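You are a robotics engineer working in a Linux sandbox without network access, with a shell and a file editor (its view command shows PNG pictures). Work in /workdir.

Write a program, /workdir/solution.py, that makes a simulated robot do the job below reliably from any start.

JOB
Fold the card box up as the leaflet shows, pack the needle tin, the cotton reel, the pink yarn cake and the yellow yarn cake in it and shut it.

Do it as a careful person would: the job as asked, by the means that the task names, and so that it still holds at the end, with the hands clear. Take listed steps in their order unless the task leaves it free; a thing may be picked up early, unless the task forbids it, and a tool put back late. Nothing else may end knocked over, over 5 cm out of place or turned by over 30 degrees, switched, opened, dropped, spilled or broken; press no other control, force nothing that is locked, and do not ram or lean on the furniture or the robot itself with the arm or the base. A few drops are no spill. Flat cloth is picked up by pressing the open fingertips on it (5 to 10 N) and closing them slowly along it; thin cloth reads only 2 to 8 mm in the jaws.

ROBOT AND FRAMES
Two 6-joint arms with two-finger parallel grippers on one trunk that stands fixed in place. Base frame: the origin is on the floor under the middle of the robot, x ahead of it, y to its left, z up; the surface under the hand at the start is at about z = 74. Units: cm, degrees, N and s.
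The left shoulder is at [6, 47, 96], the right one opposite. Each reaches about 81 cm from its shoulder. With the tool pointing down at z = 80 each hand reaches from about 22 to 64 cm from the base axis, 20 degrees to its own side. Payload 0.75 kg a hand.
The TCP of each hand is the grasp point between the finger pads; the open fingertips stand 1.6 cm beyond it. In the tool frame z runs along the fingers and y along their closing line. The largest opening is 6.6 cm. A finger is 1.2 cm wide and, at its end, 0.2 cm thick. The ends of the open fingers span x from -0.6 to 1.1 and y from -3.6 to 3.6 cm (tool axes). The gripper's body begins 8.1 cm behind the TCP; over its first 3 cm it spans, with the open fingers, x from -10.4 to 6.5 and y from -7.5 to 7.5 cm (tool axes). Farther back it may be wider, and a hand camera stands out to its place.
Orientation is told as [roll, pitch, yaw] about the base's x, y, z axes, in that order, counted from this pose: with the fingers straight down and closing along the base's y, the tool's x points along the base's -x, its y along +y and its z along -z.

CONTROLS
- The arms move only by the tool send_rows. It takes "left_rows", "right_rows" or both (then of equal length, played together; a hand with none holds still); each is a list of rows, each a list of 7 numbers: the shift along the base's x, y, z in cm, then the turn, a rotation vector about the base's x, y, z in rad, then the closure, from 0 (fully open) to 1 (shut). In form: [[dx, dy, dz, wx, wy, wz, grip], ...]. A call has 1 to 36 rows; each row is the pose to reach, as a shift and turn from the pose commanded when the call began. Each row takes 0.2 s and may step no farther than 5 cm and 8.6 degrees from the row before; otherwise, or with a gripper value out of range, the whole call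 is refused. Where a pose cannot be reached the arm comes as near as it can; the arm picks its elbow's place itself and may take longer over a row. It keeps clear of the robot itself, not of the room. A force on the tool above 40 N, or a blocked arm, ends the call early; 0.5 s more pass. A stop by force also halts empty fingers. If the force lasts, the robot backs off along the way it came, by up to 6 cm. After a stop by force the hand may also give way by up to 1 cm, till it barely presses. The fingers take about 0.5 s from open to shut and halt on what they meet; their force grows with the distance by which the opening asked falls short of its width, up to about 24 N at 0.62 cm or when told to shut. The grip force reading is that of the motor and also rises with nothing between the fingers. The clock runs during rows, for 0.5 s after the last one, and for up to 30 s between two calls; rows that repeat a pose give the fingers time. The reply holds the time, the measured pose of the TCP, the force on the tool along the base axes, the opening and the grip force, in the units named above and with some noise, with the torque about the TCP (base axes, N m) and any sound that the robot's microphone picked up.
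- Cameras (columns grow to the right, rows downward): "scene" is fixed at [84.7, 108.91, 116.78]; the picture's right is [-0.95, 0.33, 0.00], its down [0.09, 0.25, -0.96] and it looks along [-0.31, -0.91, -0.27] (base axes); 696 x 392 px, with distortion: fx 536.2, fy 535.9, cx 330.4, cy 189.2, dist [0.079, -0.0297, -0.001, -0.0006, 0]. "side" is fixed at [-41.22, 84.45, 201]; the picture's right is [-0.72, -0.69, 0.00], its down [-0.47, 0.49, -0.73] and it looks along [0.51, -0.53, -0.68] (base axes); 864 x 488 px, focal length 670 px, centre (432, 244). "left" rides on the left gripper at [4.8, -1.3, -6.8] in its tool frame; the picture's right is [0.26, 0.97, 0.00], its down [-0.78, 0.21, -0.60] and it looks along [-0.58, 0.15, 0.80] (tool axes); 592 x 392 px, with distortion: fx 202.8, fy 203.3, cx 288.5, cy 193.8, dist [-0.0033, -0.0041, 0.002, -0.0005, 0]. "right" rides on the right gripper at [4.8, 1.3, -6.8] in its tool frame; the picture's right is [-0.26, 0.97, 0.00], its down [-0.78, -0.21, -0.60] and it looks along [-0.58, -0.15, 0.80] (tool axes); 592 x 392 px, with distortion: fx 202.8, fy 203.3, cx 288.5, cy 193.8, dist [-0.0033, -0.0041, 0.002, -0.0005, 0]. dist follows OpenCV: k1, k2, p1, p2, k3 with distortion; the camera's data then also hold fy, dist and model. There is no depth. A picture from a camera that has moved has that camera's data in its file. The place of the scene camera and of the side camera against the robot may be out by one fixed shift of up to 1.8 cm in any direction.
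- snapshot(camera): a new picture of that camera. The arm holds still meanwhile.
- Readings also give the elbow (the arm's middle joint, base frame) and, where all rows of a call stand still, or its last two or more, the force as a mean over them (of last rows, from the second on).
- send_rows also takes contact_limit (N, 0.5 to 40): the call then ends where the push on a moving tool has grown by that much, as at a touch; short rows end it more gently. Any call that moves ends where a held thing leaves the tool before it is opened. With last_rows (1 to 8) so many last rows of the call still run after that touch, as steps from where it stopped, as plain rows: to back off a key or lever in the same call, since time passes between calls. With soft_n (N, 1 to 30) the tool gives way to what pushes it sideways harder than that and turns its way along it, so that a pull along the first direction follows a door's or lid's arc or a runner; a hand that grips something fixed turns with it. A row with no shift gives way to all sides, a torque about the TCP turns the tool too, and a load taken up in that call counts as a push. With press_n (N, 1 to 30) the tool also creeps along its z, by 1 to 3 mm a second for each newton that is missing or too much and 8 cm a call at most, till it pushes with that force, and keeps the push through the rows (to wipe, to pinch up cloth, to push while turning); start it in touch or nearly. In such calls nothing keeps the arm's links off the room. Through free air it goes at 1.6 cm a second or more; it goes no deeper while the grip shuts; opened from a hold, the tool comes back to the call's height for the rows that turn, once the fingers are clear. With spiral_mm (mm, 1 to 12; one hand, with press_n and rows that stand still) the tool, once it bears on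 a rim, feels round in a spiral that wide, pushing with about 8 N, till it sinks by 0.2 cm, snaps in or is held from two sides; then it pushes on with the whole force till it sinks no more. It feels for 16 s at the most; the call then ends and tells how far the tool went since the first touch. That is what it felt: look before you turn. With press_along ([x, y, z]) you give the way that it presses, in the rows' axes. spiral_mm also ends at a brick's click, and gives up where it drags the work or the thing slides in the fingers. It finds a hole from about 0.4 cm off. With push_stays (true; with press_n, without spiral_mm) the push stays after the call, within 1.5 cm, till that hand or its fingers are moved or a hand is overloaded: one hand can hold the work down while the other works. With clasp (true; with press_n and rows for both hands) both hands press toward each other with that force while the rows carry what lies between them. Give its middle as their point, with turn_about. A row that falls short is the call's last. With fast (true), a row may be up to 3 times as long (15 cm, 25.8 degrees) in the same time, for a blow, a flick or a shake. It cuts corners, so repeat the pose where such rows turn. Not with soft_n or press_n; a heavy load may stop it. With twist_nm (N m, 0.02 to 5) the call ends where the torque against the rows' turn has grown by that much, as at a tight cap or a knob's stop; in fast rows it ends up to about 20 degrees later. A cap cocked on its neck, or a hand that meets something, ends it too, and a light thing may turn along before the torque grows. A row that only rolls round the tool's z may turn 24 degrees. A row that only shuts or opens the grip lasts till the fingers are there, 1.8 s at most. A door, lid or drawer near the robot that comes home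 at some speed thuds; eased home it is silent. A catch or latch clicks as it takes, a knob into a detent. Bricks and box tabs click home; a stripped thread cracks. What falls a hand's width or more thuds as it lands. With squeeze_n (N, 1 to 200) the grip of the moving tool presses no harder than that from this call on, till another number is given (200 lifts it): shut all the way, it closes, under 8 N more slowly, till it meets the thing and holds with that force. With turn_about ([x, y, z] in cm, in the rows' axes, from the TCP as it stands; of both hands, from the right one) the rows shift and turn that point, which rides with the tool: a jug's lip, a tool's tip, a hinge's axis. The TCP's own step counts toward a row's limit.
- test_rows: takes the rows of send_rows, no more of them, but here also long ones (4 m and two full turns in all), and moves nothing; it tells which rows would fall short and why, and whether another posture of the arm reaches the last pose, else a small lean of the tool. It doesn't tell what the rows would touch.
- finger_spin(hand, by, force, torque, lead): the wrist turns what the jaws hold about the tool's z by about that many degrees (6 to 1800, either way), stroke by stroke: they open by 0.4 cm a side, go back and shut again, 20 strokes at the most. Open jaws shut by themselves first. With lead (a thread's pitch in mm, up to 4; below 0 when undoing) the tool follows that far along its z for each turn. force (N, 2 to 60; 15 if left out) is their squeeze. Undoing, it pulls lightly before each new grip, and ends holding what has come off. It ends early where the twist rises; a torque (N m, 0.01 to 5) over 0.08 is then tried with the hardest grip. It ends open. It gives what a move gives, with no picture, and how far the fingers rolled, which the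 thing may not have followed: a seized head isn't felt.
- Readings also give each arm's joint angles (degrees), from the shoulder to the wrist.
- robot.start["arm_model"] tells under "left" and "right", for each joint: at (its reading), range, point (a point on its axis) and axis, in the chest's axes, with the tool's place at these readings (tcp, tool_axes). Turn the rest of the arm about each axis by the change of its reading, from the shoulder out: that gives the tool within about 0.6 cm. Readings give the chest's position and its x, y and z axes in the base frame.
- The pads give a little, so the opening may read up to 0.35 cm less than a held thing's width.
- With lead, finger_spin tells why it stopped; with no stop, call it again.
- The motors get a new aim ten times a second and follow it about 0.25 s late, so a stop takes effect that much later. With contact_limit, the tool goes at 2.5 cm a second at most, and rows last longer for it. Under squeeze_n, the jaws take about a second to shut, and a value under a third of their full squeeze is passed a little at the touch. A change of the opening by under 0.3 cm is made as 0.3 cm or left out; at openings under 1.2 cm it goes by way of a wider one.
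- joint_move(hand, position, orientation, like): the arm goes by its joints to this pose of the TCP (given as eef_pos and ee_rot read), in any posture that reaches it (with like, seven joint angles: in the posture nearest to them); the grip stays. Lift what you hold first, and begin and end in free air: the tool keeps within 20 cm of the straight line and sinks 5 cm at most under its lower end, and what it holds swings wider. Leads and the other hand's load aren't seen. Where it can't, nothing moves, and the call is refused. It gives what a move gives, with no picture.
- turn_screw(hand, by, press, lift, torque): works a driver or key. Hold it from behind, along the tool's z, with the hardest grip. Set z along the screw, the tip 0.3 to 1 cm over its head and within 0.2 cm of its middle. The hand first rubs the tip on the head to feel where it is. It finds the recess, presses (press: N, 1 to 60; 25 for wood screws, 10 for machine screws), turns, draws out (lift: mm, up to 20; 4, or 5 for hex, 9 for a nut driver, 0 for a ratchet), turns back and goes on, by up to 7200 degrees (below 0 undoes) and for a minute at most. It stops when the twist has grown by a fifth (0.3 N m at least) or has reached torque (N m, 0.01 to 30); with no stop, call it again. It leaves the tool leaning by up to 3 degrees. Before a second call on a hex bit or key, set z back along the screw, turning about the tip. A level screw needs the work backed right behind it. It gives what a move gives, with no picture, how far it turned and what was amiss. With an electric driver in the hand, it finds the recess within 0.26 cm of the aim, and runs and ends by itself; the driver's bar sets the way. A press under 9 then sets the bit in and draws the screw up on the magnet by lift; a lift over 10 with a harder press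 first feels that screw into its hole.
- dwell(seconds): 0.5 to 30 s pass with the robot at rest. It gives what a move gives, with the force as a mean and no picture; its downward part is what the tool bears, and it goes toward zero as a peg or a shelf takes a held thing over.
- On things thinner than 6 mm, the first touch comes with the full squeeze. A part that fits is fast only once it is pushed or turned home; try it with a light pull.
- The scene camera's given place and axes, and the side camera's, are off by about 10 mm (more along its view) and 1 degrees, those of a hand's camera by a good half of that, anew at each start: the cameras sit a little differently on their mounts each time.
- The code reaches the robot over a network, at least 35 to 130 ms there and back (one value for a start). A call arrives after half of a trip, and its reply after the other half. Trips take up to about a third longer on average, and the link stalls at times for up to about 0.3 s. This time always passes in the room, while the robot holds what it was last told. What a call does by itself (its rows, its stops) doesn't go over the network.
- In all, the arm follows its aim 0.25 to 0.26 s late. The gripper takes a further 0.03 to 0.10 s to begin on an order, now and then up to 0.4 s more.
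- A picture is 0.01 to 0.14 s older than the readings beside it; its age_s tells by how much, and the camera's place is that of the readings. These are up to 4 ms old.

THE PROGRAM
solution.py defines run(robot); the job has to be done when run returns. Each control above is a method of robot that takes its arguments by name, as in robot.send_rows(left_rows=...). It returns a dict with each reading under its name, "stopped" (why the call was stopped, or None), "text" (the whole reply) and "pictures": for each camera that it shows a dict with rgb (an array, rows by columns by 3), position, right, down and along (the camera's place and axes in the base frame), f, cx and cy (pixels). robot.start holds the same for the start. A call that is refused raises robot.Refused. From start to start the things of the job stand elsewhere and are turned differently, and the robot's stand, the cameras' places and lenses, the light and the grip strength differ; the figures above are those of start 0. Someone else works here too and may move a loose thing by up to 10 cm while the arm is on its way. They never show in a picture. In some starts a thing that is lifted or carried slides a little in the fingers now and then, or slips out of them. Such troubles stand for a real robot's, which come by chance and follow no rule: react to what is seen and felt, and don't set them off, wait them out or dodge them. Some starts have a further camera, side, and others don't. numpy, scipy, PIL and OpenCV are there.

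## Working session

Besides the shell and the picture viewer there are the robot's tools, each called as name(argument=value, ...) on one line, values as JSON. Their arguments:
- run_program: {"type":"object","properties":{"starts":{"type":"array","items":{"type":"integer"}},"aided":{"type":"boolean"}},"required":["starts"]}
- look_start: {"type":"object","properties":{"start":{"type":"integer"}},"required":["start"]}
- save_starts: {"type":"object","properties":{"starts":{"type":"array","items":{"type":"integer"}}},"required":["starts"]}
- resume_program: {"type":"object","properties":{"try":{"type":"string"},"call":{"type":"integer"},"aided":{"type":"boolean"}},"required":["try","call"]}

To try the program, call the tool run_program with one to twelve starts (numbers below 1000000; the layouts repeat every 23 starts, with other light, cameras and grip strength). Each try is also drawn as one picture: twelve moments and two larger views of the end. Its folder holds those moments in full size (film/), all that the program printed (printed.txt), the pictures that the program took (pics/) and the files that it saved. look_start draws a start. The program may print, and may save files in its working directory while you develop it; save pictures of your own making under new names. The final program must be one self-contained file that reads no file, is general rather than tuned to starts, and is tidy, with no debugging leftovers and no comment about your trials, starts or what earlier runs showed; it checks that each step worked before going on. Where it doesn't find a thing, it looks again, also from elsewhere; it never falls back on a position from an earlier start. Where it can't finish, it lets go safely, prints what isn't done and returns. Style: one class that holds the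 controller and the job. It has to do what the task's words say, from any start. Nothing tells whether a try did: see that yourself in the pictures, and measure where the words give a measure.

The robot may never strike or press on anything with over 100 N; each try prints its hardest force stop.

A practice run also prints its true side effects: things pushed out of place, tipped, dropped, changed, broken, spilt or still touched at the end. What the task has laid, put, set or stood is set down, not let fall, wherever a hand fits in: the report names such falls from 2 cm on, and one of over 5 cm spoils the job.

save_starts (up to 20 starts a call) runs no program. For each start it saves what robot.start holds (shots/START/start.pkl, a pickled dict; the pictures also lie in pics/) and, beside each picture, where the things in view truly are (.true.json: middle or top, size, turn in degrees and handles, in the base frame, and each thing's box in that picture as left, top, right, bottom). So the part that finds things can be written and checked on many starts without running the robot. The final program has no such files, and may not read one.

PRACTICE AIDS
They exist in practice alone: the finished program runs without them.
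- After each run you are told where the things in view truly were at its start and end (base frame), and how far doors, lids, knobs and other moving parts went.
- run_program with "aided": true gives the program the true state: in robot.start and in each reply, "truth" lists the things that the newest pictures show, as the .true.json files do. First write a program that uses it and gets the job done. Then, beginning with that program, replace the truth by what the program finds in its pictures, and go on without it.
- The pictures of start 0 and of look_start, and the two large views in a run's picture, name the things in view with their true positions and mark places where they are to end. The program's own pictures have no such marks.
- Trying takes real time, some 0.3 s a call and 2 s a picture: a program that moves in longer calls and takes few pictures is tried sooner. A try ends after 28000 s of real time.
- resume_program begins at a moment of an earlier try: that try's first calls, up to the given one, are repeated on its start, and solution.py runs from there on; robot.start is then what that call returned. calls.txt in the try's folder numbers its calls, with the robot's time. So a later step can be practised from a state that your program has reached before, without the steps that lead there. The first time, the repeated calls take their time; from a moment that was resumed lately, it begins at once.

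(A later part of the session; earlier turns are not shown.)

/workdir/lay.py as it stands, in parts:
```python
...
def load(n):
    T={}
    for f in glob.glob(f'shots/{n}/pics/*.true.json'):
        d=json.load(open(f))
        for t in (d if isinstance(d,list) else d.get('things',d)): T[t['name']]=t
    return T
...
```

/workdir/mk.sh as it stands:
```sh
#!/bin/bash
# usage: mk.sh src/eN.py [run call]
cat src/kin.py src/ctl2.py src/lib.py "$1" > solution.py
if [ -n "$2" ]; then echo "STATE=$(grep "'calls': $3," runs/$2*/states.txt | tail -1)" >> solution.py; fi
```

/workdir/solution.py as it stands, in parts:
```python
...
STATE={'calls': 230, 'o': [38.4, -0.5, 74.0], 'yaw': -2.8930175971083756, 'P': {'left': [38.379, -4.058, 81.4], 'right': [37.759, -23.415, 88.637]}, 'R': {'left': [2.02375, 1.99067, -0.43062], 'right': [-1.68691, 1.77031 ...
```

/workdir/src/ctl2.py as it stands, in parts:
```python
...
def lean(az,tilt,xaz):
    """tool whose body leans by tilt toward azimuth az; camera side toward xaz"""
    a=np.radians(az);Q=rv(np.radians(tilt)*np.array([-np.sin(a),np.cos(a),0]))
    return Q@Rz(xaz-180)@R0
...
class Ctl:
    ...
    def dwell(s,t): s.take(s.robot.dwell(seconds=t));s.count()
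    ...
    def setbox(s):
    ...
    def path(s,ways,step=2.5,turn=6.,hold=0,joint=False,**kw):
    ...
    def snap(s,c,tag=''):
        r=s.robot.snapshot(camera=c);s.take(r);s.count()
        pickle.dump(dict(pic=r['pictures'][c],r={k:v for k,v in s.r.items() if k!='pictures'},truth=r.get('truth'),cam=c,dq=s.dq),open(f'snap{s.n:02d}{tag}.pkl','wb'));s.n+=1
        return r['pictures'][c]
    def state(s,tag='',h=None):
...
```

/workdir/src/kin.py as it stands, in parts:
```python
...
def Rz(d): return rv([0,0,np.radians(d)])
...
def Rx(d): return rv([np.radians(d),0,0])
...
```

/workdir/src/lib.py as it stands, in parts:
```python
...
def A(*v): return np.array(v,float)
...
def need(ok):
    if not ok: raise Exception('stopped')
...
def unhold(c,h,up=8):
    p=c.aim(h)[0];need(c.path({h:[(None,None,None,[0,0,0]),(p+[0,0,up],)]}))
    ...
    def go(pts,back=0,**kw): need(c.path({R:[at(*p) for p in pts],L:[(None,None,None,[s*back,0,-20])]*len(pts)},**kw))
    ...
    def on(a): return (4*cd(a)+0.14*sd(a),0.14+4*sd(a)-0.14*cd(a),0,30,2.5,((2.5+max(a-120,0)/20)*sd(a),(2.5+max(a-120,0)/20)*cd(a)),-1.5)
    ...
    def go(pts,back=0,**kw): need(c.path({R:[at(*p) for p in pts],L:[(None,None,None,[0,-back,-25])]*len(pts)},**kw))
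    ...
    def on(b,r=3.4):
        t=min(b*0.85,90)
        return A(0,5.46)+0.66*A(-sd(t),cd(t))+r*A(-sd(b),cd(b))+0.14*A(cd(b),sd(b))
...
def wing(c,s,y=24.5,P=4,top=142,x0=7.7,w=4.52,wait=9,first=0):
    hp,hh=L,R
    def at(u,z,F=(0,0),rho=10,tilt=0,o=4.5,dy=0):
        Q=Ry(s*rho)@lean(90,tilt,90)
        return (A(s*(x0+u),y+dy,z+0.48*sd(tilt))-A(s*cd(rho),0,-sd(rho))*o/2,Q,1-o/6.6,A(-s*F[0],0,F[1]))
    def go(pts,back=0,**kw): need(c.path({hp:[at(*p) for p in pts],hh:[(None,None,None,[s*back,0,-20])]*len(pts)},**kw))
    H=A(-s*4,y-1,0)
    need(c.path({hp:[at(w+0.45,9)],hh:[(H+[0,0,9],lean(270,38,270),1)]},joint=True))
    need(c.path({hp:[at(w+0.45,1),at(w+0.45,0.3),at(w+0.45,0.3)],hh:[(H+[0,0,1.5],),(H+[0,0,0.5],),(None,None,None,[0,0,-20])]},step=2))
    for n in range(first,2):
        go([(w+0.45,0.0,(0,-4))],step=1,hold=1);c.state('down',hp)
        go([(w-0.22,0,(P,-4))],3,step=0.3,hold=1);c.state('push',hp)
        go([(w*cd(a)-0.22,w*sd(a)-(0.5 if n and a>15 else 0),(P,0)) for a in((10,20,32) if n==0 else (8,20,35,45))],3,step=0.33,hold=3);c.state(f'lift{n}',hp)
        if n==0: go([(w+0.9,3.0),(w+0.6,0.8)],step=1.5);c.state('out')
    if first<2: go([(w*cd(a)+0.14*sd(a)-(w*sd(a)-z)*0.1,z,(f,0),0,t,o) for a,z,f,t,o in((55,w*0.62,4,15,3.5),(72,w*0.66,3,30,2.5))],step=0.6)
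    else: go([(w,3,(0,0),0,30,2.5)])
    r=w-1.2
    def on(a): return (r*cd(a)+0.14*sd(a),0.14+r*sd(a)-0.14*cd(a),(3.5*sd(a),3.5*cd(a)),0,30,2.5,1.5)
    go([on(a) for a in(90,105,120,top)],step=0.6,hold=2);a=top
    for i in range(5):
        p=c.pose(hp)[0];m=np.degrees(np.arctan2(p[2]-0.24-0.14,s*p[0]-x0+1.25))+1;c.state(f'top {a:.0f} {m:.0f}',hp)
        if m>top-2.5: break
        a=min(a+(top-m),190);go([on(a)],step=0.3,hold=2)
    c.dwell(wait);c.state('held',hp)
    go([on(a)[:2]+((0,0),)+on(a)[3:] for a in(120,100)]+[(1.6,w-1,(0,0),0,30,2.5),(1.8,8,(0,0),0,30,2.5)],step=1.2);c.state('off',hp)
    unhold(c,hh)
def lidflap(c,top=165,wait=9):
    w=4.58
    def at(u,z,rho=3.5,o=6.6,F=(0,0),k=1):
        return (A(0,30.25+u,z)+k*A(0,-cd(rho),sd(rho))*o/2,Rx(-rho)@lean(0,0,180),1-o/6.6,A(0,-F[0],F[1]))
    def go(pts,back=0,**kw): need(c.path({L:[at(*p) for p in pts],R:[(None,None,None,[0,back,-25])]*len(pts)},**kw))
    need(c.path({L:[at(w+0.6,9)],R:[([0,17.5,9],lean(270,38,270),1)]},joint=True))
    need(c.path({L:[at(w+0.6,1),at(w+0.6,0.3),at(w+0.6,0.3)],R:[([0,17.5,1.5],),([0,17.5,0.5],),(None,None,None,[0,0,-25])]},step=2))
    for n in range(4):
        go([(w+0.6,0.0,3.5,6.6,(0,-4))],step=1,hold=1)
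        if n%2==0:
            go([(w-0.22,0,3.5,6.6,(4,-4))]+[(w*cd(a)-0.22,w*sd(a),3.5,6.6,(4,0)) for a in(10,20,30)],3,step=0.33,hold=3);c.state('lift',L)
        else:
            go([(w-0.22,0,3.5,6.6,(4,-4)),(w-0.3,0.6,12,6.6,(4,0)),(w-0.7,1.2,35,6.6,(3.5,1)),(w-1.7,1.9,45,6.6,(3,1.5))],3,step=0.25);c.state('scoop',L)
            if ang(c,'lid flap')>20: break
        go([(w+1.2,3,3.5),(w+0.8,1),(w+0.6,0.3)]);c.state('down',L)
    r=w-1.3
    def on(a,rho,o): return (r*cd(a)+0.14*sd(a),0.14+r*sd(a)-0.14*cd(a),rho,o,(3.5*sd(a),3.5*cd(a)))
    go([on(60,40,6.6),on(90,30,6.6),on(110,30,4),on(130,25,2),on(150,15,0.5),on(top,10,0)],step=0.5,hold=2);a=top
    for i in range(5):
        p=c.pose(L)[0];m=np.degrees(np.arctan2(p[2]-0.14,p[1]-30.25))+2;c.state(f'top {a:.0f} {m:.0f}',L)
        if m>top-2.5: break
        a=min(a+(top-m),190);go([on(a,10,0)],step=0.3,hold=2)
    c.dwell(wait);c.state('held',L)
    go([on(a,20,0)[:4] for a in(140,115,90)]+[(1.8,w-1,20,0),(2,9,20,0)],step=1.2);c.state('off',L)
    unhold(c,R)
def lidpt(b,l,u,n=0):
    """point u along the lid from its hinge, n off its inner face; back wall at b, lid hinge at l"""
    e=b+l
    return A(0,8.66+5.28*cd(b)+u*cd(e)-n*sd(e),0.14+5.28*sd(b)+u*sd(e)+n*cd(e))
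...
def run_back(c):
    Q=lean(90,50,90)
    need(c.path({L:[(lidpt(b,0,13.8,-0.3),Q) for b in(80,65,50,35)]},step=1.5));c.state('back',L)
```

View /workdir/v/a.png

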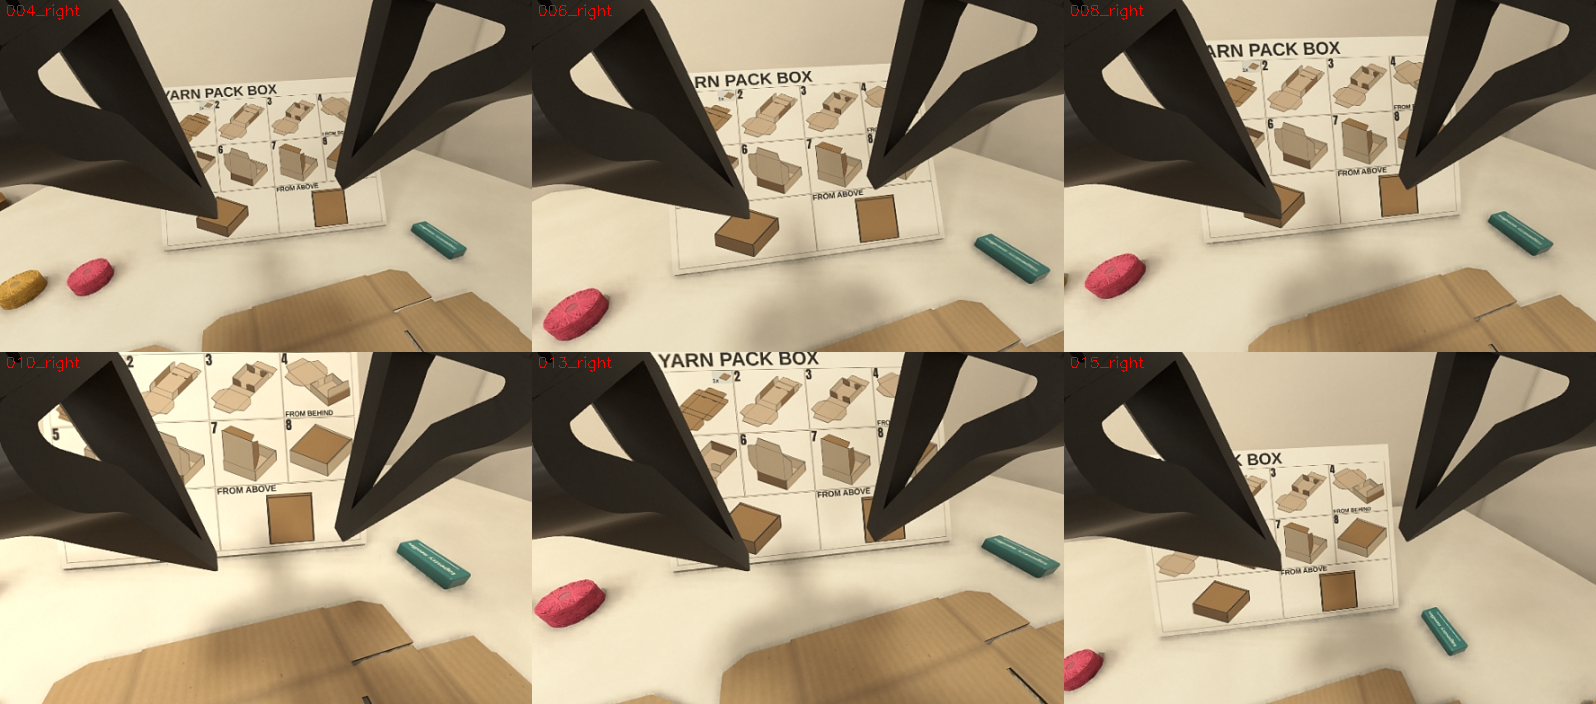

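```bash
cd /workdir; python3 -c "
import pickle
d=pickle.load(open('runs/061_start5/snap00.pkl','rb'))
for t in d['truth']: print(t)
"; grep "'calls': 98," runs/051*/states.txt; cat runs/051_start5/solution.py | tail -22; cat lay.py; cat clr.py
```

```text
{'name': 'card box', 'centre': [39.0, -11.2, 74.2], 'size': [16.3, 17.3, 0.3], 'yaw': -3.0, 'tilt': 0, 'foot_top_z': [74.0, 74.3]}
{'name': 'needle tin', 'centre': [43.2, -33.1, 74.9], 'size': [7.0, 3.0, 1.8], 'yaw': -23.0, 'tilt': 0, 'foot_top_z': [74.0, 75.8]}
{'name': 'card box inside', 'top': [39.0, -11.0, 74.3], 'size': [13.6, 13.6], 'yaw': -3.0}
{'name': 'cotton reel', 'centre': [59.0, -24.3, 75.1], 'size': [4.0, 4.0, 2.3], 'yaw': -43.0, 'tilt': 0, 'foot_top_z': [74.0, 76.3]}
{'name': 'pink yarn cake', 'centre': [40.4, 35.3, 75.2], 'size': [4.8, 4.8, 2.4], 'yaw': -104.0, 'tilt': 0, 'foot_top_z': [74.0, 76.4]}
{'name': 'yellow yarn cake', 'centre': [54.2, 32.4, 75.2], 'size': [4.8, 4.8, 2.4], 'yaw': 89.0, 'tilt': 0, 'foot_top_z': [74.0, 76.4]}
{'name': 'card box inner wall', 'centre': [38.6, -19.2, 76.9], 'handles': [[38.6, -19.2, 75.1]], 'moves': 'turns', 'axis': [-1.0, 0.05, 0.0], 'pivot': [38.6, -19.2, 79.5], 'now': 95.6, 'shut_open': [90.0, 0.0]}
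{'name': 'card box front wall', 'centre': [38.6, -19.9, 76.8], 'moves': 'turns', 'axis': [-1.0, 0.05, 0.0], 'pivot': [38.6, -19.9, 74.1], 'now': 90.1, 'shut_open': [90.0, 0.0]}
{'name': 'card box wall top', 'centre': [38.6, -19.5, 79.5], 'moves': 'turns', 'axis': [-1.0, 0.05, 0.0], 'pivot': [38.6, -19.9, 79.4], 'now': 85.0, 'shut_open': [90.0, 0.0]}
{'name': 'card box lid flap', 'centre': [39.4, -3.4, 95.2], 'handles': [[39.3, -4.9, 94.9]], 'moves': 'turns', 'axis': [1.0, -0.05, 0.0], 'pivot': [39.5, -1.3, 95.7], 'now': 102.7, 'shut_open': [90.0, 0.0]}
{'name': 'card box right front ear', 'centre': [43.9, -19.8, 76.8], 'handles': [[41.6, -19.7, 76.5]], 'moves': 'turns', 'axis': [-0.02, 0.0, -1.0], 'pivot': [46.8, -19.9, 76.9], 'now': 89.7, 'shut_open': [90.0, 0.0]}
{'name': 'card box lid', 'centre': [39.5, -1.4, 87.5], 'moves': 'turns', 'axis': [1.0, -0.05, 0.0], 'pivot': [39.5, -1.6, 79.4], 'now': 9.9, 'shut_open': [90.0, 0.0]}
{'name': 'card box left lid wing', 'centre': [31.7, -3.1, 87.9], 'handles': [[31.6, -4.7, 89.2]], 'moves': 'turns', 'axis': [0.0, 0.02, 1.0], 'pivot': [31.8, -1.1, 87.5], 'now': 89.5, 'shut_open': [90.0, 0.0]}
{'name': 'card box right lid wing', 'centre': [47.3, -3.9, 87.9], 'handles': [[47.3, -5.5, 89.2]], 'moves': 'turns', 'axis': [0.0, -0.02, -1.0], 'pivot': [47.2, -1.8, 87.5], 'now': 84.5, 'shut_open': [90.0, 0.0]}
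{'name': 'card box right side', 'centre': [47.2, -11.6, 76.8], 'moves': 'turns', 'axis': [-0.05, -1.0, 0.0], 'pivot': [47.1, -11.6, 74.2], 'now': 89.0, 'shut_open': [90.0, 0.0]}
{'name': 'card box left side', 'centre': [30.9, -10.8, 76.8], 'moves': 'turns', 'axis': [0.05, 1.0, 0.0], 'pivot': [30.9, -10.8, 74.2], 'now': 90.3, 'shut_open': [90.0, 0.0]}
{'calls': 98, 'o': [39.6, -3.0, 74.0], 'yaw': 0.682689224818624, 'P': {'left': [39.881, 17.534, 88.961], 'right': [38.935, -20.135, 86.328]}, 'R': {'left': [1.76627, 1.88049, -0.65939], 'right': [-0.00683, 3.12224, 0.04476]}, 'q': {'left': [26.785, 17.934, 112.544, 53.085, 44.256, -97.067], 'right': [39.174, 22.549, 101.536, 0.81, 56.535, 38.511]}, 'slack': {'left': [-1.0, -1.0, 1.0, 1.0, 1.0, -1.0], 'right': [-1.0, -1.0, -1.0, -1.0, 1.0, -1.0]}, 'G': {'left': 1.0, 'right': 0.6}, 'F': {'left': [0.0, 0.0, 0.0], 'right': [0.0, 0.0, 0.0]}}
    def on(a,rho,o): return (r*cd(a)+0.14*sd(a),0.14+r*sd(a)-0.14*cd(a),rho,o,(3.5*sd(a),3.5*cd(a)))
    go([on(60,40,6.6),on(90,30,6.6),on(110,30,4),on(130,25,2),on(150,15,0.5),on(top,10,0)],step=0.5,hold=2);a=top
    for i in range(5):
        p=c.pose(L)[0];m=np.degrees(np.arctan2(p[2]-0.14,p[1]-30.25))+2;c.state(f'top {a:.0f} {m:.0f}',L)
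        if m>top-2.5: break
        a=min(a+(top-m),190);go([on(a,10,0)],step=0.3,hold=2)
    c.dwell(wait);c.state('held',L)
    go([on(a,20,0)[:4] for a in(140,115,90)]+[(1.8,w-1,20,0),(2,9,20,0)],step=1.2);c.state('off',L)
    unhold(c,R)
def run(robot):
    c=Ctl(robot);c.load(STATE)
    unhold(c,L,10);need(c.go(L,[0,20,12]))
    Q=lean(0,0,180)
    need(c.path({R:[([0,-8.33,8],Q,0.5),([0,-8.33,2.5],),(None,None,1)]},hold=3))
    need(c.path({R:[([-2,-17.33,2.5],None,None,[0,0,-1])]},step=1));c.state('drag',R)
    need(c.path({R:[(None,None,0.6,[0,0,0]),(None,None,0.6),([-2,-17.33,9],)]}));c.setbox();c.state('free',R)
    need(c.go(L,[0,32,12]))
    wing(c,1);c.setbox();need(c.go(R,[0,10,12]));need(c.go(L,[-10,26,10]));wing(c,-1);c.setbox()
    need(c.go(L,[-5,33,10]))
    lidflap(c)
    c.snap('scene');c.snap(R);c.snap(L);c.state()
STATE={'calls': 93, 'o': [39.5, -3.0, 74.0], 'yaw': 0.8472815318760283, 'P': {'left': [39.22, 6.156, 73.626], 'right': [40.453, -10.5, 86.901]}, 'R': {'left': [1.89995, 1.87719, -0.58626], 'right': [-0.0159, 3.12174, 0.05704]}, 'q': {'left': [41.816, 43.176, 94.551, 64.501, 31.36, -98.097], 'right': [46.141, 35.357, 79.095, 0.81, 66.168, 45.314]}, 'slack': {'left': [-1.0, 1.0, -1.0, 1.0, -1.0, -1.0], 'right': [1.0, -1.0, -1.0, -1.0, 1.0, 1.0]}, 'G': {'left': 1.0, 'right': 1.0}, 'F': {'left': [0.0, 0.0, -25.0], 'right': [0.0, 0.0, 0.0]}}
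import json,glob,numpy as np,cv2
def load(n):
    T={}
    for f in glob.glob(f'shots/{n}/pics/*.true.json'):
        d=json.load(open(f))
        for t in (d if isinstance(d,list) else d.get('things',d)): T[t['name']]=t
    return T
if __name__=='__main__':
  for n in range(23):
    T=load(n);b=T['card box'];s=f"{n:2d} box {b['centre'][0]:5.1f} {b['centre'][1]:5.1f} {b['yaw']:5.0f} "
    for k in('needle tin','cotton reel','pink yarn cake','yellow yarn cake','box leaflet'):
        t=T.get(k)
        if t:
            c=t.get('centre',t.get('top'));d=np.hypot(c[0]-6,abs(c[1])-47)
            s+=f"| {k.split()[0][:3]} {c[0]:4.0f} {c[1]:4.0f} "+(f"d{d:3.0f} " if k!='box leaflet' else '')+(f"{t['yaw']:4.0f} " if k in('needle tin','box leaflet') else '')
        else: s+='| -- '
    print(s)
  print(T['box leaflet'])
import sys,glob
exec(open('src/kin.py').read())
D={'left':[0.3,-0.63,1.0,0.05,-1.34,-3.51],'right':[0.47,-0.11,0.19,-0.81,-0.7,0.45]}
for l in open(glob.glob(f'runs/{sys.argv[1]}*/states.txt')[0]):
    if not l.strip(): continue
    s=eval(l);c=clearance(*[(h,*fk6(h,np.array(s['q'][h])+D[h])[:2],6.6*(1-s['G'][h])) for h in SIDE])
    if c[0]<float(sys.argv[2]): print(s['calls'],c,end='; ')
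print()
```

```bash
cd /workdir; cat >> src/lib.py <<'E'
def lidframe(c):
    """box frame from the flat lid"""
    T={t['name']:t for t in c.last['truth']};f=T.get('card box lid flap');l=T['card box lid']
    a=np.array(l['axis']);p=np.array(l['pivot'])
    yaw=np.degrees(np.arctan2(a[1],a[0]))
    if f: v=np.array(f['pivot'])-p;yaw=np.degrees(np.arctan2(v[1],v[0]))-90;print('   lid z',p[2],f['pivot'][2])
    c.yaw=yaw;c.B=Rz(yaw);c.o=np.array([p[0],p[1],74.])-c.B@[0,13.94,0];print('   frame',c.o,round(yaw,1))
E
cat > src/e28.py <<'E'
def run(robot):
    c=Ctl(robot);c.load(STATE)
    Q=lean(0,0,180);H=A(0,8.66,0);P=A(0,-8.33,2.5)
    need(c.path({L:[([0,36,16],lean(90,50,90),1)]},joint=True))
    need(c.path({R:[([0,-8.33,8],Q,0.5),(P,),(None,None,1)]},hold=3))
    def at(t): return (H+Rx(-t)@(P-H),Rx(-t)@Q)
    need(c.path({R:[at(t) for t in(10,20,30,40)]},step=1.5,hold=15));c.snap('scene');c.state('tilt',R)
    need(c.path({R:[at(t) for t in(30,20,10,0)]+[(None,None,None,[0,0,-3])]},step=1.5,hold=3));c.snap('scene');c.state('down',R);c.setbox()
    Q=lean(90,50,90)
    need(c.path({L:[([0,37,1.0],Q),([0,29,1.0],Q)]},step=1.5));c.state('under',L)
    need(c.path({L:[(lidpt(b,0,u,-0.3),Q) for b,u in((10,15),(20,15),(35,14.8),(50,14.5),(65,14),(80,13.5),(88,13.5))]},step=1.2,hold=10));c.snap('scene');c.state('up',L)
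    run_back(c);need(c.path({L:[([0,34,8],),([0,38,20],)]}));c.snap('scene');c.state('rest')
    need(c.path({R:[(None,None,0.6,[0,0,0]),(None,None,0.6),([0,-8.33,12],)]}));c.snap('scene');c.state('free');c.setbox()
    Q=lean(270,38,270);D=A(-4,0,0)
    need(c.path({R:[(lidpt(50,0,9.5,0.3)+D,Q,1)]},joint=True))
    need(c.path({R:[(lidpt(b,0,9.5,0.3)+D,) for b in(40,30,20,10,5,0)]+[(None,None,None,[0,0,-20])]},step=1.2));c.snap('scene');c.state('pressed',R);lidframe(c)
    c.dwell(20);c.snap('scene');c.state('20s',R)
    need(c.path({R:[(None,None,None,[0,0,0])]+[(lidpt(b,0,9.5,0.3)+D,) for b in(5,10,20,30,40,50)]},step=1.2));c.snap('scene');c.state('let up',R)
E
./mk.sh src/e28.py 051 98
```

```text
(no output)
```

resume_program(try="051_start5", call=98, aided=true)

```text
start 5: the program ran to its end; ended at 352 s after 22 calls; force stops 0; side effects: none; picture: runs/066_start5/film.png
truly, at the start (base frame, cm): card box middle [39.2, -5.4, 74.1], turned 1.0 degrees; needle tin middle [43.2, -33.1, 74.9], turned -23.0 degrees; card box inside top [39.2, -5.3, 74.3], turned 1.0 degrees; cotton reel middle [59.0, -24.3, 75.1], turned -43.0 degrees; pink yarn cake middle [40.4, 35.3, 75.2], turned -104.0 degrees; yellow yarn cake middle [54.2, 32.4, 75.2], turned 89.0 degrees; card box front wall middle [39.4, -16.8, 74.1], turned to -0.0 degrees (shut 90.0, open 0.0); card box wall top middle [39.4, -19.8, 74.1], turned to -0.0 degrees (shut 90.0, open 0.0); card box inner wall middle [39.5, -22.7, 74.1], turned to -0.0 degrees (shut 90.0, open 0.0); card box left front ear middle [28.6, -16.9, 74.1], turned to -0.0 degrees (shut 90.0, open 0.0); card box right front ear middle [50.2, -16.5, 74.1], turned to -0.0 degrees (shut 90.0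, open 0.0); card box left side middle [28.4, -5.6, 74.1], turned to -0.0 degrees (shut 90.0, open 0.0); card box right side middle [50.0, -5.3, 74.1], turned to -0.0 degrees (shut 90.0, open 0.0); card box left lid wing middle [29.1, 16.9, 74.1], turned to 0.0 degrees (shut 90.0, open 0.0); card box lid middle [38.9, 16.7, 74.1], turned to 0.0 degrees (shut 90.0, open 0.0); card box left back ear middle [28.2, 5.6, 74.1], turned to 0.0 degrees (shut 90.0, open 0.0)
truly, at the end (base frame, cm): card box middle [37.7, -12.4, 74.1], turned 0.0 degrees; needle tin middle [43.2, -33.1, 74.9], turned -23.0 degrees; card box inside top [37.7, -12.2, 74.3], turned 0.0 degrees; cotton reel middle [59.0, -24.3, 75.1], turned -43.0 degrees; pink yarn cake middle [40.4, 35.3, 75.2], turned -104.0 degrees; yellow yarn cake middle [54.2, 32.4, 75.2], turned 89.0 degrees; card box lid middle [37.7, 8.5, 79.8], turned to -1.2 degrees (shut 90.0, open 0.0); card box left lid wing middle [27.9, 8.8, 79.9], turned to 0.2 degrees (shut 90.0, open 0.0); card box left back ear middle [32.5, -4.0, 76.8], turned to 89.1 degrees (shut 90.0, open 0.0); card box back wall middle [37.7, -1.3, 75.3], turned to 25.5 degrees (shut 90.0, open 0.0); card box lid flap middle [37.7, 17.9, 84.1], turned to 1.4 degrees (shut 90.0, open 0.0); card box right lid wing middle [47.5, 8.8, 79.9], turned to 0.2 degrees (shut 90.0, open 0.0); card box right back ear middle [43.0, -4.0, 76.8], turned to 89.1 degrees (shut 90.0, open 0.0); card box left side middle [29.6, -12.4, 76.8], turned to 90.4 degrees (shut 90.0, open 0.0); card box right side middle [45.9, -12.4, 76.8], turned to 89.2 degrees (shut 90.0, open 0.0); card box wall top middle [37.7, -20.7, 79.5], turned to 83.1 degrees (shut 90.0, open 0.0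)
truly, parts that move: card box front wall turns from 90 (shut) to 0 (open) degrees: -0 at the start, -0.1 to 90.5 on the way, 89.5 at the end; card box wall top turns from 90 (shut) to 0 (open) degrees: -0 at the start, -0 to 97.6 on the way, 83.1 at the end; card box inner wall turns from 90 (shut) to 0 (open) degrees: -0 at the start, -0 to 109.6 on the way, 96.1 at the end; card box left front ear turns from 90 (shut) to 0 (open) degrees: -0 at the start, -72.8 to 156.1 on the way, 89.6 at the end; card box right front ear turns from 90 (shut) to 0 (open) degrees: -0 at the start, -29.5 to 157.1 on the way, 89.6 at the end; card box left side turns from 90 (shut) to 0 (open) degrees: -0 at the start, -0 to 159.2 on the way, 90.4 at the end; card box right side turns from 90 (shut) to 0 (open) degrees: -0 at the start, -0 to 147.3 on the way, 89.2 at the end; card box left lid wing turns from 90 (shut) to 0 (open) degrees: 0 at the start, 0 to 0.2 on the way, 0.2 at the end
[102] tilt e[ 0.1 -0.1 -0.1] o0.85 F=90 T=86 I=95 SL=90 SR=89 eFL=90 eFR=90 eBL=89 eBR=89 x=37.8 y=-9.6 tilt=37
[104] down e[-0.1 -0.2 -0.2] o0.84 T=84 I=97 x=37.7 y=-12.4 tilt=0
[105] under e[-0.2  0.2 -0.4] o0.0 L=2 Fl=1 y=-12.5
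[108] up e[ 0.1  0.2 -0.3] o0.0 L=10 y=-12.6
[109] back e[-0.1  0.2 -0.4] o0.0 L=1
[111] rest  
[113] free  T=83 I=96
[116] pressed e[0.  0.  0.3] o0.0 B=26 L=0 y=-11.5 tilt=26
   lid z 74.1 74.1
   frame [ 37.7  -12.34  74.  ] 0.0
[118] 20s e[0.  0.  0.3] o0.0 
[120] let up e[-0.1 -0.1 -0.1] o0.0 L=-1 y=-12.4 tilt=0
```

View /workdir/runs/066_start5/film.png

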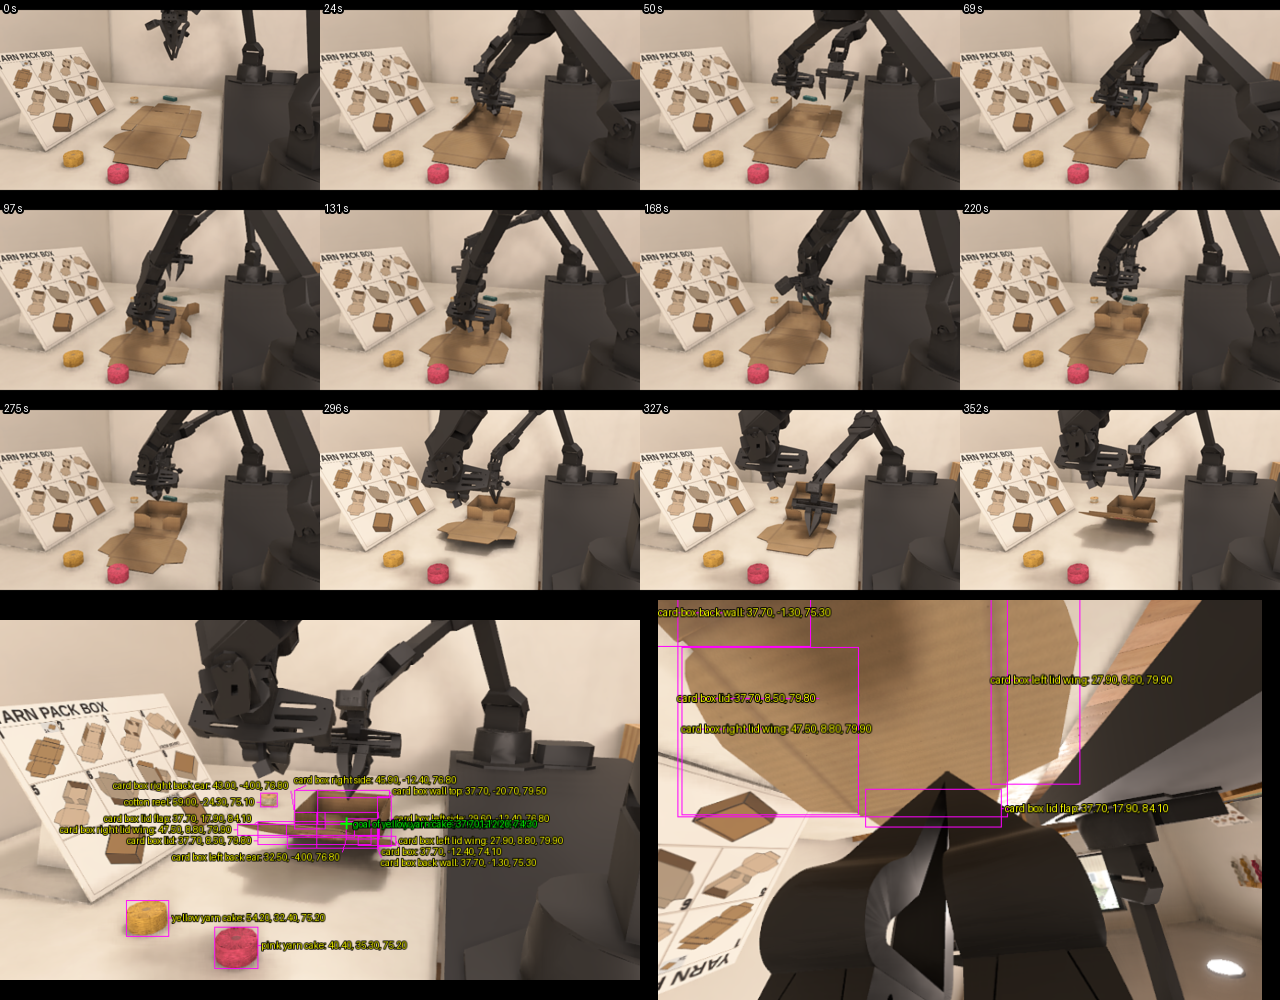

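```bash
cd /workdir; python3 - <<'E'
s=open('src/lib.py').read()
s=s.replace("""    need(c.path({hp:[at(w+0.45,9)],hh:[(H+[0,0,9],lean(270,38,270),1)]},joint=True))
    need(c.path({hp:[at(w+0.45,1),at(w+0.45,0.3),at(w+0.45,0.3)],hh:[(H+[0,0,1.5],),(H+[0,0,0.5],),(None,None,None,[0,0,-20])]},step=2))
""","""    presslid(c,-s*4,y-1-13.94)
    need(c.path({hp:[at(w+0.45,9)]},joint=True))
    need(c.path({hp:[at(w+0.45,1),at(w+0.45,0.3),at(w+0.45,0.3)]},step=2))
""").replace("""    unhold(c,hh)
""","""    need(c.go(L,[s*11,38,17]));letup(c,-s*4,y-1-13.94)
""").replace("""    need(c.path({L:[at(w+0.6,9)],R:[([0,17.5,9],lean(270,38,270),1)]},joint=True))
    need(c.path({L:[at(w+0.6,1),at(w+0.6,0.3),at(w+0.6,0.3)],R:[([0,17.5,1.5],),([0,17.5,0.5],),(None,None,None,[0,0,-25])]},step=2))
""","""    presslid(c,0,3.6)
    need(c.path({L:[at(w+0.6,9)]},joint=True))
    need(c.path({L:[at(w+0.6,1),at(w+0.6,0.3),at(w+0.6,0.3)]},step=2))
""").replace("""    go([on(60,40,6.6),on(90,30,6.6),on(110,30,4),on(130,25,2),on(150,15,0.5),on(top,10,0)],step=0.5,hold=2);a=top""",
"""    go([on(60,40,6.6),on(90,30,6.6),on(top,30,5)],step=0.5,hold=2);a=top""").replace("go([on(a,10,0)],step=0.3,hold=2)","go([on(a,30,5)],step=0.3,hold=2)").replace("""    go([on(a,20,0)[:4] for a in(140,115,90)]+[(1.8,w-1,20,0),(2,9,20,0)],step=1.2);c.state('off',L)
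    unhold(c,R)""","""    go([on(a,30,5)[:4] for a in(90,60)]+[(4,w-1.5,30,5),(7,7,30,5),(9,17,30,5)],step=1.2);c.state('off',L)
    letup(c,0,3.6)""")
s+='''
def presslid(c,x,u):
    D=A(x,0,0)
    need(c.path({R:[(lidpt(45,0,u,0.3)+D+[0,0,2],lean(270,38,270),1)]},joint=True))
    need(c.path({R:[(lidpt(b,0,u,0.3)+D,) for b in(35,25,15,5,0)]+[(None,None,None,[0,0,-20])]},step=1.5));c.state('pressed',R);lidframe(c)
def letup(c,x,u):
    D=A(x,0,0)
    need(c.path({R:[(None,None,None,[0,0,0])]+[(lidpt(b,0,u,0.3)+D,) for b in(5,15,25,35,45)]+[(lidpt(45,0,u,0.3)+D+[0,0,4],)]},step=1.5));c.state('let up',R)
def carry(c,h,name,to,xaz,xto,o,zt=0.3,up=9):
    t=c.T[name];p=c.B.T@(A(*t['centre'][:2],74)-c.o);to=A(*to,zt);Q=lean(0,0,xaz-c.yaw);Q2=lean(0,0,xto)
    need(c.path({h:[(p+[0,0,up+6],Q,0)]},joint=True));need(c.path({h:[(p+[0,0,3],),(p+[0,0,0.9],)]}))
    f=lambda:np.array(c.r[h+'_force'])
    need(c.path({h:[(None,None,1)]},hold=6,squeeze_n=8));c.state('grip '+name,h);print(c.r[h+'_grip_force'])
    need(c.path({h:[(p+[0,0,up],),(to+[0,0,up],Q2)]}));need(c.path({h:[(to+[0,0,2],),(to+[0,0,0.9],)]},step=1.5,hold=2));c.state('down',h)
    need(c.path({h:[(None,None,1-o/6.6),(None,),(None,),(to+[0,0,up+3],)]},squeeze_n=200));print(c.T[name]['centre'])
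'''
open('src/lib.py','w').write(s)
E
cat > src/e29.py <<'E'
def run(robot):
    c=Ctl(robot);c.load(STATE)
    wing(c,1,top=148);wing(c,-1,top=148);lidflap(c,top=118,wait=3)
    need(c.path({R:[([0,-8.33,12],lean(0,0,180),0.5)]},joint=True));c.snap('scene');c.setbox();c.state('free')
E
./mk.sh src/e29.py 066 120
```

```text
(no output)
```

resume_program(try="066_start5", call=120, aided=true)

```text
start 5: the program ran to its end; ended at 490 s after 49 calls; force stops 0; side effects: none; picture: runs/067_start5/film.png
truly, at the start (base frame, cm): card box middle [39.2, -5.4, 74.1], turned 1.0 degrees; needle tin middle [43.2, -33.1, 74.9], turned -23.0 degrees; card box inside top [39.2, -5.3, 74.3], turned 1.0 degrees; cotton reel middle [59.0, -24.3, 75.1], turned -43.0 degrees; pink yarn cake middle [40.4, 35.3, 75.2], turned -104.0 degrees; yellow yarn cake middle [54.2, 32.4, 75.2], turned 89.0 degrees; card box front wall middle [39.4, -16.8, 74.1], turned to -0.0 degrees (shut 90.0, open 0.0); card box wall top middle [39.4, -19.8, 74.1], turned to -0.0 degrees (shut 90.0, open 0.0); card box inner wall middle [39.5, -22.7, 74.1], turned to -0.0 degrees (shut 90.0, open 0.0); card box left front ear middle [28.6, -16.9, 74.1], turned to -0.0 degrees (shut 90.0, open 0.0); card box right front ear middle [50.2, -16.5, 74.1], turned to -0.0 degrees (shut 90.0, open 0.0); card box left side middle [28.4, -5.6, 74.1], turned to -0.0 degrees (shut 90.0, open 0.0); card box right side middle [50.0, -5.3, 74.1], turned to -0.0 degrees (shut 90.0, open 0.0); card box left lid wing middle [29.1, 16.9, 74.1], turned to 0.0 degrees (shut 90.0, open 0.0); card box lid middle [38.9, 16.7, 74.1], turned to 0.0 degrees (shut 90.0, open 0.0); card box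 left back ear middle [28.2, 5.6, 74.1], turned to 0.0 degrees (shut 90.0, open 0.0)
truly, at the end (base frame, cm): card box middle [38.0, -11.8, 74.1], turned 1.0 degrees; needle tin middle [43.2, -33.1, 74.9], turned -23.0 degrees; card box inside top [38.0, -11.6, 74.3], turned 1.0 degrees; cotton reel middle [59.0, -24.3, 75.1], turned -43.0 degrees; pink yarn cake middle [40.4, 35.3, 75.2], turned -104.0 degrees; yellow yarn cake middle [54.2, 32.4, 75.2], turned 89.0 degrees; card box wall top middle [38.1, -20.1, 79.5], turned to 83.1 degrees (shut 90.0, open 0.0); card box inner wall middle [38.1, -19.7, 76.9], turned to 96.1 degrees (shut 90.0, open 0.0); card box front wall middle [38.1, -20.4, 76.8], turned to 89.5 degrees (shut 90.0, open 0.0); card box lid flap middle [37.7, 16.3, 85.1], turned to 74.4 degrees (shut 90.0, open 0.0); card box right side middle [46.2, -11.7, 76.8], turned to 89.0 degrees (shut 90.0, open 0.0); card box left side middle [29.8, -11.8, 76.8], turned to 90.3 degrees (shut 90.0, open 0.0); card box right back ear middle [43.2, -3.3, 76.8], turned to 89.0 degrees (shut 90.0, open 0.0); card box left back ear middle [32.7, -3.4, 76.8], turned to 89.0 degrees (shut 90.0, open 0.0); card box lid middle [37.8, 9.2, 79.6], turned to -0.9 degrees (shut 90.0, open 0.0); card box right lid wing middle [45.4, 8.8, 81.7], turned to 90.9 degrees (shut 90.0, open 0.0)
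truly, parts that move: card box front wall turns from 90 (shut) to 0 (open) degrees: -0 at the start, -0 to 90.4 on the way, 89.5 at the end; card box wall top turns from 90 (shut) to 0 (open) degrees: -0 at the start, -0 to 85.5 on the way, 83.1 at the end; card box inner wall turns from 90 (shut) to 0 (open) degrees: -0 at the start, -0 to 96.9 on the way, 96.1 at the end; card box left front ear turns from 90 (shut) to 0 (open) degrees: -0 at the start, -0 to -0 on the way, -0 at the end; card box right front ear turns from 90 (shut) to 0 (open) degrees: -0 at the start, -0 to 90 on the way, 89.6 at the end; card box left side turns from 90 (shut) to 0 (open) degrees: -0 at the start, -0 to 90.4 on the way, 90.3 at the end; card box right side turns from 90 (shut) to 0 (open) degrees: -0 at the start, -0 to 89.2 on the way, 89 at the end; card box left lid wing turns from 90 (shut) to 0 (open) degrees: 0 at the start, 0 to 0.3 on the way, 0.2 at the end
[122] pressed e[-0.  -0.1  0.3] o0.0 I=96 SL=90 SR=89 eBL=89 eBR=89 B=25 Fl=1 x=37.7 y=-11.4 tilt=25
   lid z 74.1 74.1
   frame [ 37.7  -12.24  74.  ] 0.0
[125] down e[-0.1  0.2  0.1] o4.47 
[126] push e[0.2 0.1 0.2] o4.61 
[127] lift0 e[0.2 0.1 0.2] o4.65 WR=32 x=37.8
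[128] out  WR=11
[129] down e[0.1 0.4 0.1] o4.42 
[130] push e[0.  0.  0.2] o4.59 
[131] lift1 e[-0.1  0.1  0. ] o4.61 WR=49
[133] top 148 150 e[-0.2 -0.2 -0.2] o2.53 WR=151 x=37.9 y=-11.3 yaw=1.0
[134] held e[-0.3 -0.2 -0.2] o2.53 WR=153
[135] off e[-0.2  0.  -0.3] o2.48 WR=91
[137] let up e[-0.1 -0.1 -0.1] o0.0 T=83 L=-1 y=-12.1 tilt=0
[139] pressed e[-0.1 -0.   0.3] o0.0 B=24 L=0 y=-11.2 tilt=25
   lid z 74.1 74.1
   frame [ 37.97 -11.94  74.  ] 0.7
[142] down e[-0.2  0.2  0.1] o4.51 
[143] push e[-0.8  0.1  0.1] o4.68 
[144] lift0 e[ 1.9  1.  -0.1] o4.49 yaw=0.0
[145] out  
[146] down e[-0.2  0.4  0.1] o4.52 
[147] push e[-0.8  0.3  0.1] o4.68 
[148] lift1 e[ 1.8  0.9 -0. ] o4.49 
[150] top 148 158 e[ 0.6  0.7 -0.5] o2.48 
[151] held e[ 0.7  0.6 -0.5] o2.48 
[152] off e[-0.1  0.1 -0.2] o2.48 
[154] let up e[ 0.  -0.2 -0.1] o0.0 L=-1 y=-12.0 tilt=0
[156] pressed e[0.  0.  0.3] o0.0 L=0 x=38.0 y=-11.0 tilt=25
   lid z 74.1 74.1
   frame [ 37.99 -11.84  74.  ] 0.4
[160] lift e[-0.2  0.6 -0.6] o6.59 Fl=22
[161] down e[-0.1  0.2 -0.2] o6.5 Fl=6
[163] scoop e[-0.1 -0.1 -0.1] o6.54 Fl=36
[164] top 118 137 e[-0.5 -0.7  0. ] o4.96 Fl=130
[165] held e[-0.5 -0.8 -0. ] o4.97 Fl=131
[166] off e[-0.2  0.2 -0.3] o4.96 Fl=74
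[167] let up e[ 0.  -0.1 -0.1] o0.0 B=25 L=-1 y=-11.8 yaw=1.0 tilt=0
[169] free  F=90
```

```bash
cd /workdir; python3 - <<'E'
s=open('src/lib.py').read()
s=s.replace("""        go([(w-0.22,0,(P,-4))],3,step=0.3,hold=1);c.state('push',hp)
""","""        go([(w-0.22,0,(P,-4))],3,step=0.3,hold=1);c.state('push',hp)
        go([(w-0.22,0,(P,-1.5))],3,step=0.3,hold=3);c.state('ease',hp)
""")
open('src/lib.py','w').write(s)
E
cat > src/e30.py <<'E'
def run(robot):
    c=Ctl(robot);c.load(STATE)
    wing(c,-1,top=146)
    need(c.path({R:[([0,-8.33,12],lean(0,0,180),0.5)]},joint=True));c.snap('scene');c.setbox();c.state('free')
    carry(c,L,'pink yarn cake',c.B.T[:2,:2]@(A(42,48)-c.o[:2]),180,180,6.6,0,up=2)
    need(c.go(L,[0,50,18]))
    need(c.path({R:[([0,-8.33,2.5],),(None,None,1)]},hold=3,squeeze_n=200))
    need(c.path({R:[([0.7,3.5,2.5],None,None,[0,0,-1])]},step=1));c.state('drag',R)
    need(c.path({R:[(None,None,0.6,[0,0,0]),(None,None,0.6),([0.7,3.5,12],)]}));c.snap('scene');c.setbox();c.state('free',R)
    carry(c,R,'needle tin',(-2.5,-3.6),180-23,180,4.2)
    carry(c,R,'cotton reel',(4.4,-3.2),180,180,5.2)
    need(c.go(R,[0,-22,14]));c.snap('scene');c.setbox()
    carry(c,L,'pink yarn cake',(-3.2,2.8),180,180,6.0,up=18)
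    carry(c,L,'yellow yarn cake',(3.2,2.8),180,180,6.0,up=18)
    need(c.go(L,[0,20,22]));need(c.go(L,[0,42,20]));c.snap('scene');c.setbox();c.state()
E
./mk.sh src/e30.py 067 169
```

```text
(no output)
```

resume_program(try="067_start5", call=169, aided=true)

```text
start 5: the program ran to its end; ended at 655 s after 61 calls; force stops 0; side effects: none; picture: runs/068_start5/film.png
truly, at the start (base frame, cm): card box middle [39.2, -5.4, 74.1], turned 1.0 degrees; needle tin middle [43.2, -33.1, 74.9], turned -23.0 degrees; card box inside top [39.2, -5.3, 74.3], turned 1.0 degrees; cotton reel middle [59.0, -24.3, 75.1], turned -43.0 degrees; pink yarn cake middle [40.4, 35.3, 75.2], turned -104.0 degrees; yellow yarn cake middle [54.2, 32.4, 75.2], turned 89.0 degrees; card box front wall middle [39.4, -16.8, 74.1], turned to -0.0 degrees (shut 90.0, open 0.0); card box wall top middle [39.4, -19.8, 74.1], turned to -0.0 degrees (shut 90.0, open 0.0); card box inner wall middle [39.5, -22.7, 74.1], turned to -0.0 degrees (shut 90.0, open 0.0); card box left front ear middle [28.6, -16.9, 74.1], turned to -0.0 degrees (shut 90.0, open 0.0); card box right front ear middle [50.2, -16.5, 74.1], turned to -0.0 degrees (shut 90.0, open 0.0); card box left side middle [28.4, -5.6, 74.1], turned to -0.0 degrees (shut 90.0, open 0.0); card box right side middle [50.0, -5.3, 74.1], turned to -0.0 degrees (shut 90.0, open 0.0); card box left lid wing middle [29.1, 16.9, 74.1], turned to 0.0 degrees (shut 90.0, open 0.0); card box lid middle [38.9, 16.7, 74.1], turned to 0.0 degrees (shut 90.0, open 0.0); card box left back ear middle [28.2, 5.6, 74.1], turned to 0.0 degrees (shut 90.0, open 0.0)
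truly, at the end (base frame, cm): card box middle [38.6, -0.4, 74.1], turned 1.0 degrees; needle tin middle [36.2, -4.2, 75.2], turned 1.0 degrees; card box inside top [38.6, -0.3, 74.3], turned 1.0 degrees; cotton reel middle [43.0, -3.5, 75.4], turned -42.0 degrees; pink yarn cake middle [35.3, 2.3, 75.5], turned -100.0 degrees; yellow yarn cake middle [41.8, 2.5, 75.5], turned 90.0 degrees; card box wall top middle [38.8, -8.8, 79.5], turned to 83.1 degrees (shut 90.0, open 0.0); card box lid flap middle [38.2, 27.8, 84.9], turned to 74.2 degrees (shut 90.0, open 0.0); card box front wall middle [38.8, -9.1, 76.8], turned to 89.5 degrees (shut 90.0, open 0.0); card box inner wall middle [38.7, -8.4, 76.9], turned to 96.0 degrees (shut 90.0, open 0.0); card box right front ear middle [44.0, -8.7, 76.9], turned to 89.6 degrees (shut 90.0, open 0.0); card box right side middle [46.8, -0.3, 76.8], turned to 89.0 degrees (shut 90.0, open 0.0); card box lid middle [38.3, 20.6, 79.5], turned to -1.8 degrees (shut 90.0, open 0.0); card box left side middle [30.5, -0.6, 76.8], turned to 90.3 degrees (shut 90.0, open 0.0); card box right lid wing middle [46.0, 20.2, 81.6], turned to 90.9 degrees (shut 90.0, open 0.0); card box left lid wing middle [28.6, 20.6, 79.9], turned to 6.3 degrees (shut 90.0, open 0.0)
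truly, parts that move: card box front wall turns from 90 (shut) to 0 (open) degrees: -0 at the start, -0 to 90 on the way, 89.5 at the end; card box wall top turns from 90 (shut) to 0 (open) degrees: -0 at the start, -0 to 83.7 on the way, 83.1 at the end; card box inner wall turns from 90 (shut) to 0 (open) degrees: -0 at the start, -0 to 96.8 on the way, 96 at the end; card box left front ear turns from 90 (shut) to 0 (open) degrees: -0 at the start, -0 to -0 on the way, -0 at the end; card box right front ear turns from 90 (shut) to 0 (open) degrees: -0 at the start, -0 to 89.6 on the way, 89.6 at the end; card box left side turns from 90 (shut) to 0 (open) degrees: -0 at the start, -0 to 90.4 on the way, 90.3 at the end; card box right side turns from 90 (shut) to 0 (open) degrees: -0 at the start, -0 to 89.2 on the way, 89 at the end; card box left lid wing turns from 90 (shut) to 0 (open) degrees: 0 at the start, 0 to 6.3 on the way, 6.3 at the end
[171] pressed e[ 0.  -0.1  0.3] o0.0 I=96 SL=90 SR=89 eBL=89 eBR=89 B=24 WR=91 Fl=74 x=38.0 y=-10.9 yaw=1.0 tilt=24
   lid z 74.1 74.1
   frame [ 38.07 -11.64  74.  ] 0.7
[174] down e[-0.2  0.2  0.1] o4.65 
[175] push e[-0.8  0.   0.1] o4.59 
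[176] ease e[-0.4 -0.   0.1] o4.55 
[177] lift0 e[ 1.9  1.1 -0.1] o4.42 y=-10.8 yaw=0.0
[178] out  
[179] down e[-0.3  0.3  0.1] o4.42 
[180] push e[-0.8  0.1  0.1] o4.61 
[181] ease e[-0.5  0.1  0.2] o4.55 
[182] lift1 e[ 1.8  1.1 -0. ] o4.42 WL=6
[184] top 146 157 e[ 0.6  0.8 -0.5] o2.52 
[185] held e[ 0.7  0.8 -0.4] o2.52 
[186] off e[-0.1  0.2 -0.2] o2.52 
[188] let up e[-0.1 -0.2 -0. ] o0.0 T=83 L=-1 y=-11.7 tilt=0
[190] free  F=90
[193] grip pink yarn cake e[-0.4  0.4 -0.4] o4.66 
8.1
[195] down e[-0.   0.4 -0.3] o4.66 
[42.2, 48.6, 75.2]
[199] drag e[-0.  -0.2 -0.2] o0.83 T=84 I=97 L=-2 x=38.7 y=-0.2 yaw=1.0
[201] free e[-0.  -0.2 -0.2] o2.63 T=83 I=96 eFR=90
[204] grip needle tin e[-0.3 -0.4 -0.3] o2.95 
5.8
[206] down e[-0.3 -0.1 -0.2] o2.95 
[36.2, -4.2, 75.2]
[210] grip cotton reel e[-0.1 -0.5 -0.5] o3.63 B=25 x=38.6 y=-0.4
8.2
[212] down e[-0.4  0.1 -0.2] o3.63 
[43.0, -3.5, 75.4]
[218] grip pink yarn cake e[-0.3  0.3 -0.5] o4.66 y=-0.5
6.4
[220] down e[-0.2  0.1 -0.2] o4.66 
[35.3, 2.3, 75.5]
[224] grip yellow yarn cake e[-0.3  0.4 -0.5] o4.72 
6.7
[226] down e[-0.2  0.2 -0.3] o4.72 
[41.8, 2.5, 75.5]
[230]   y=-0.4
```

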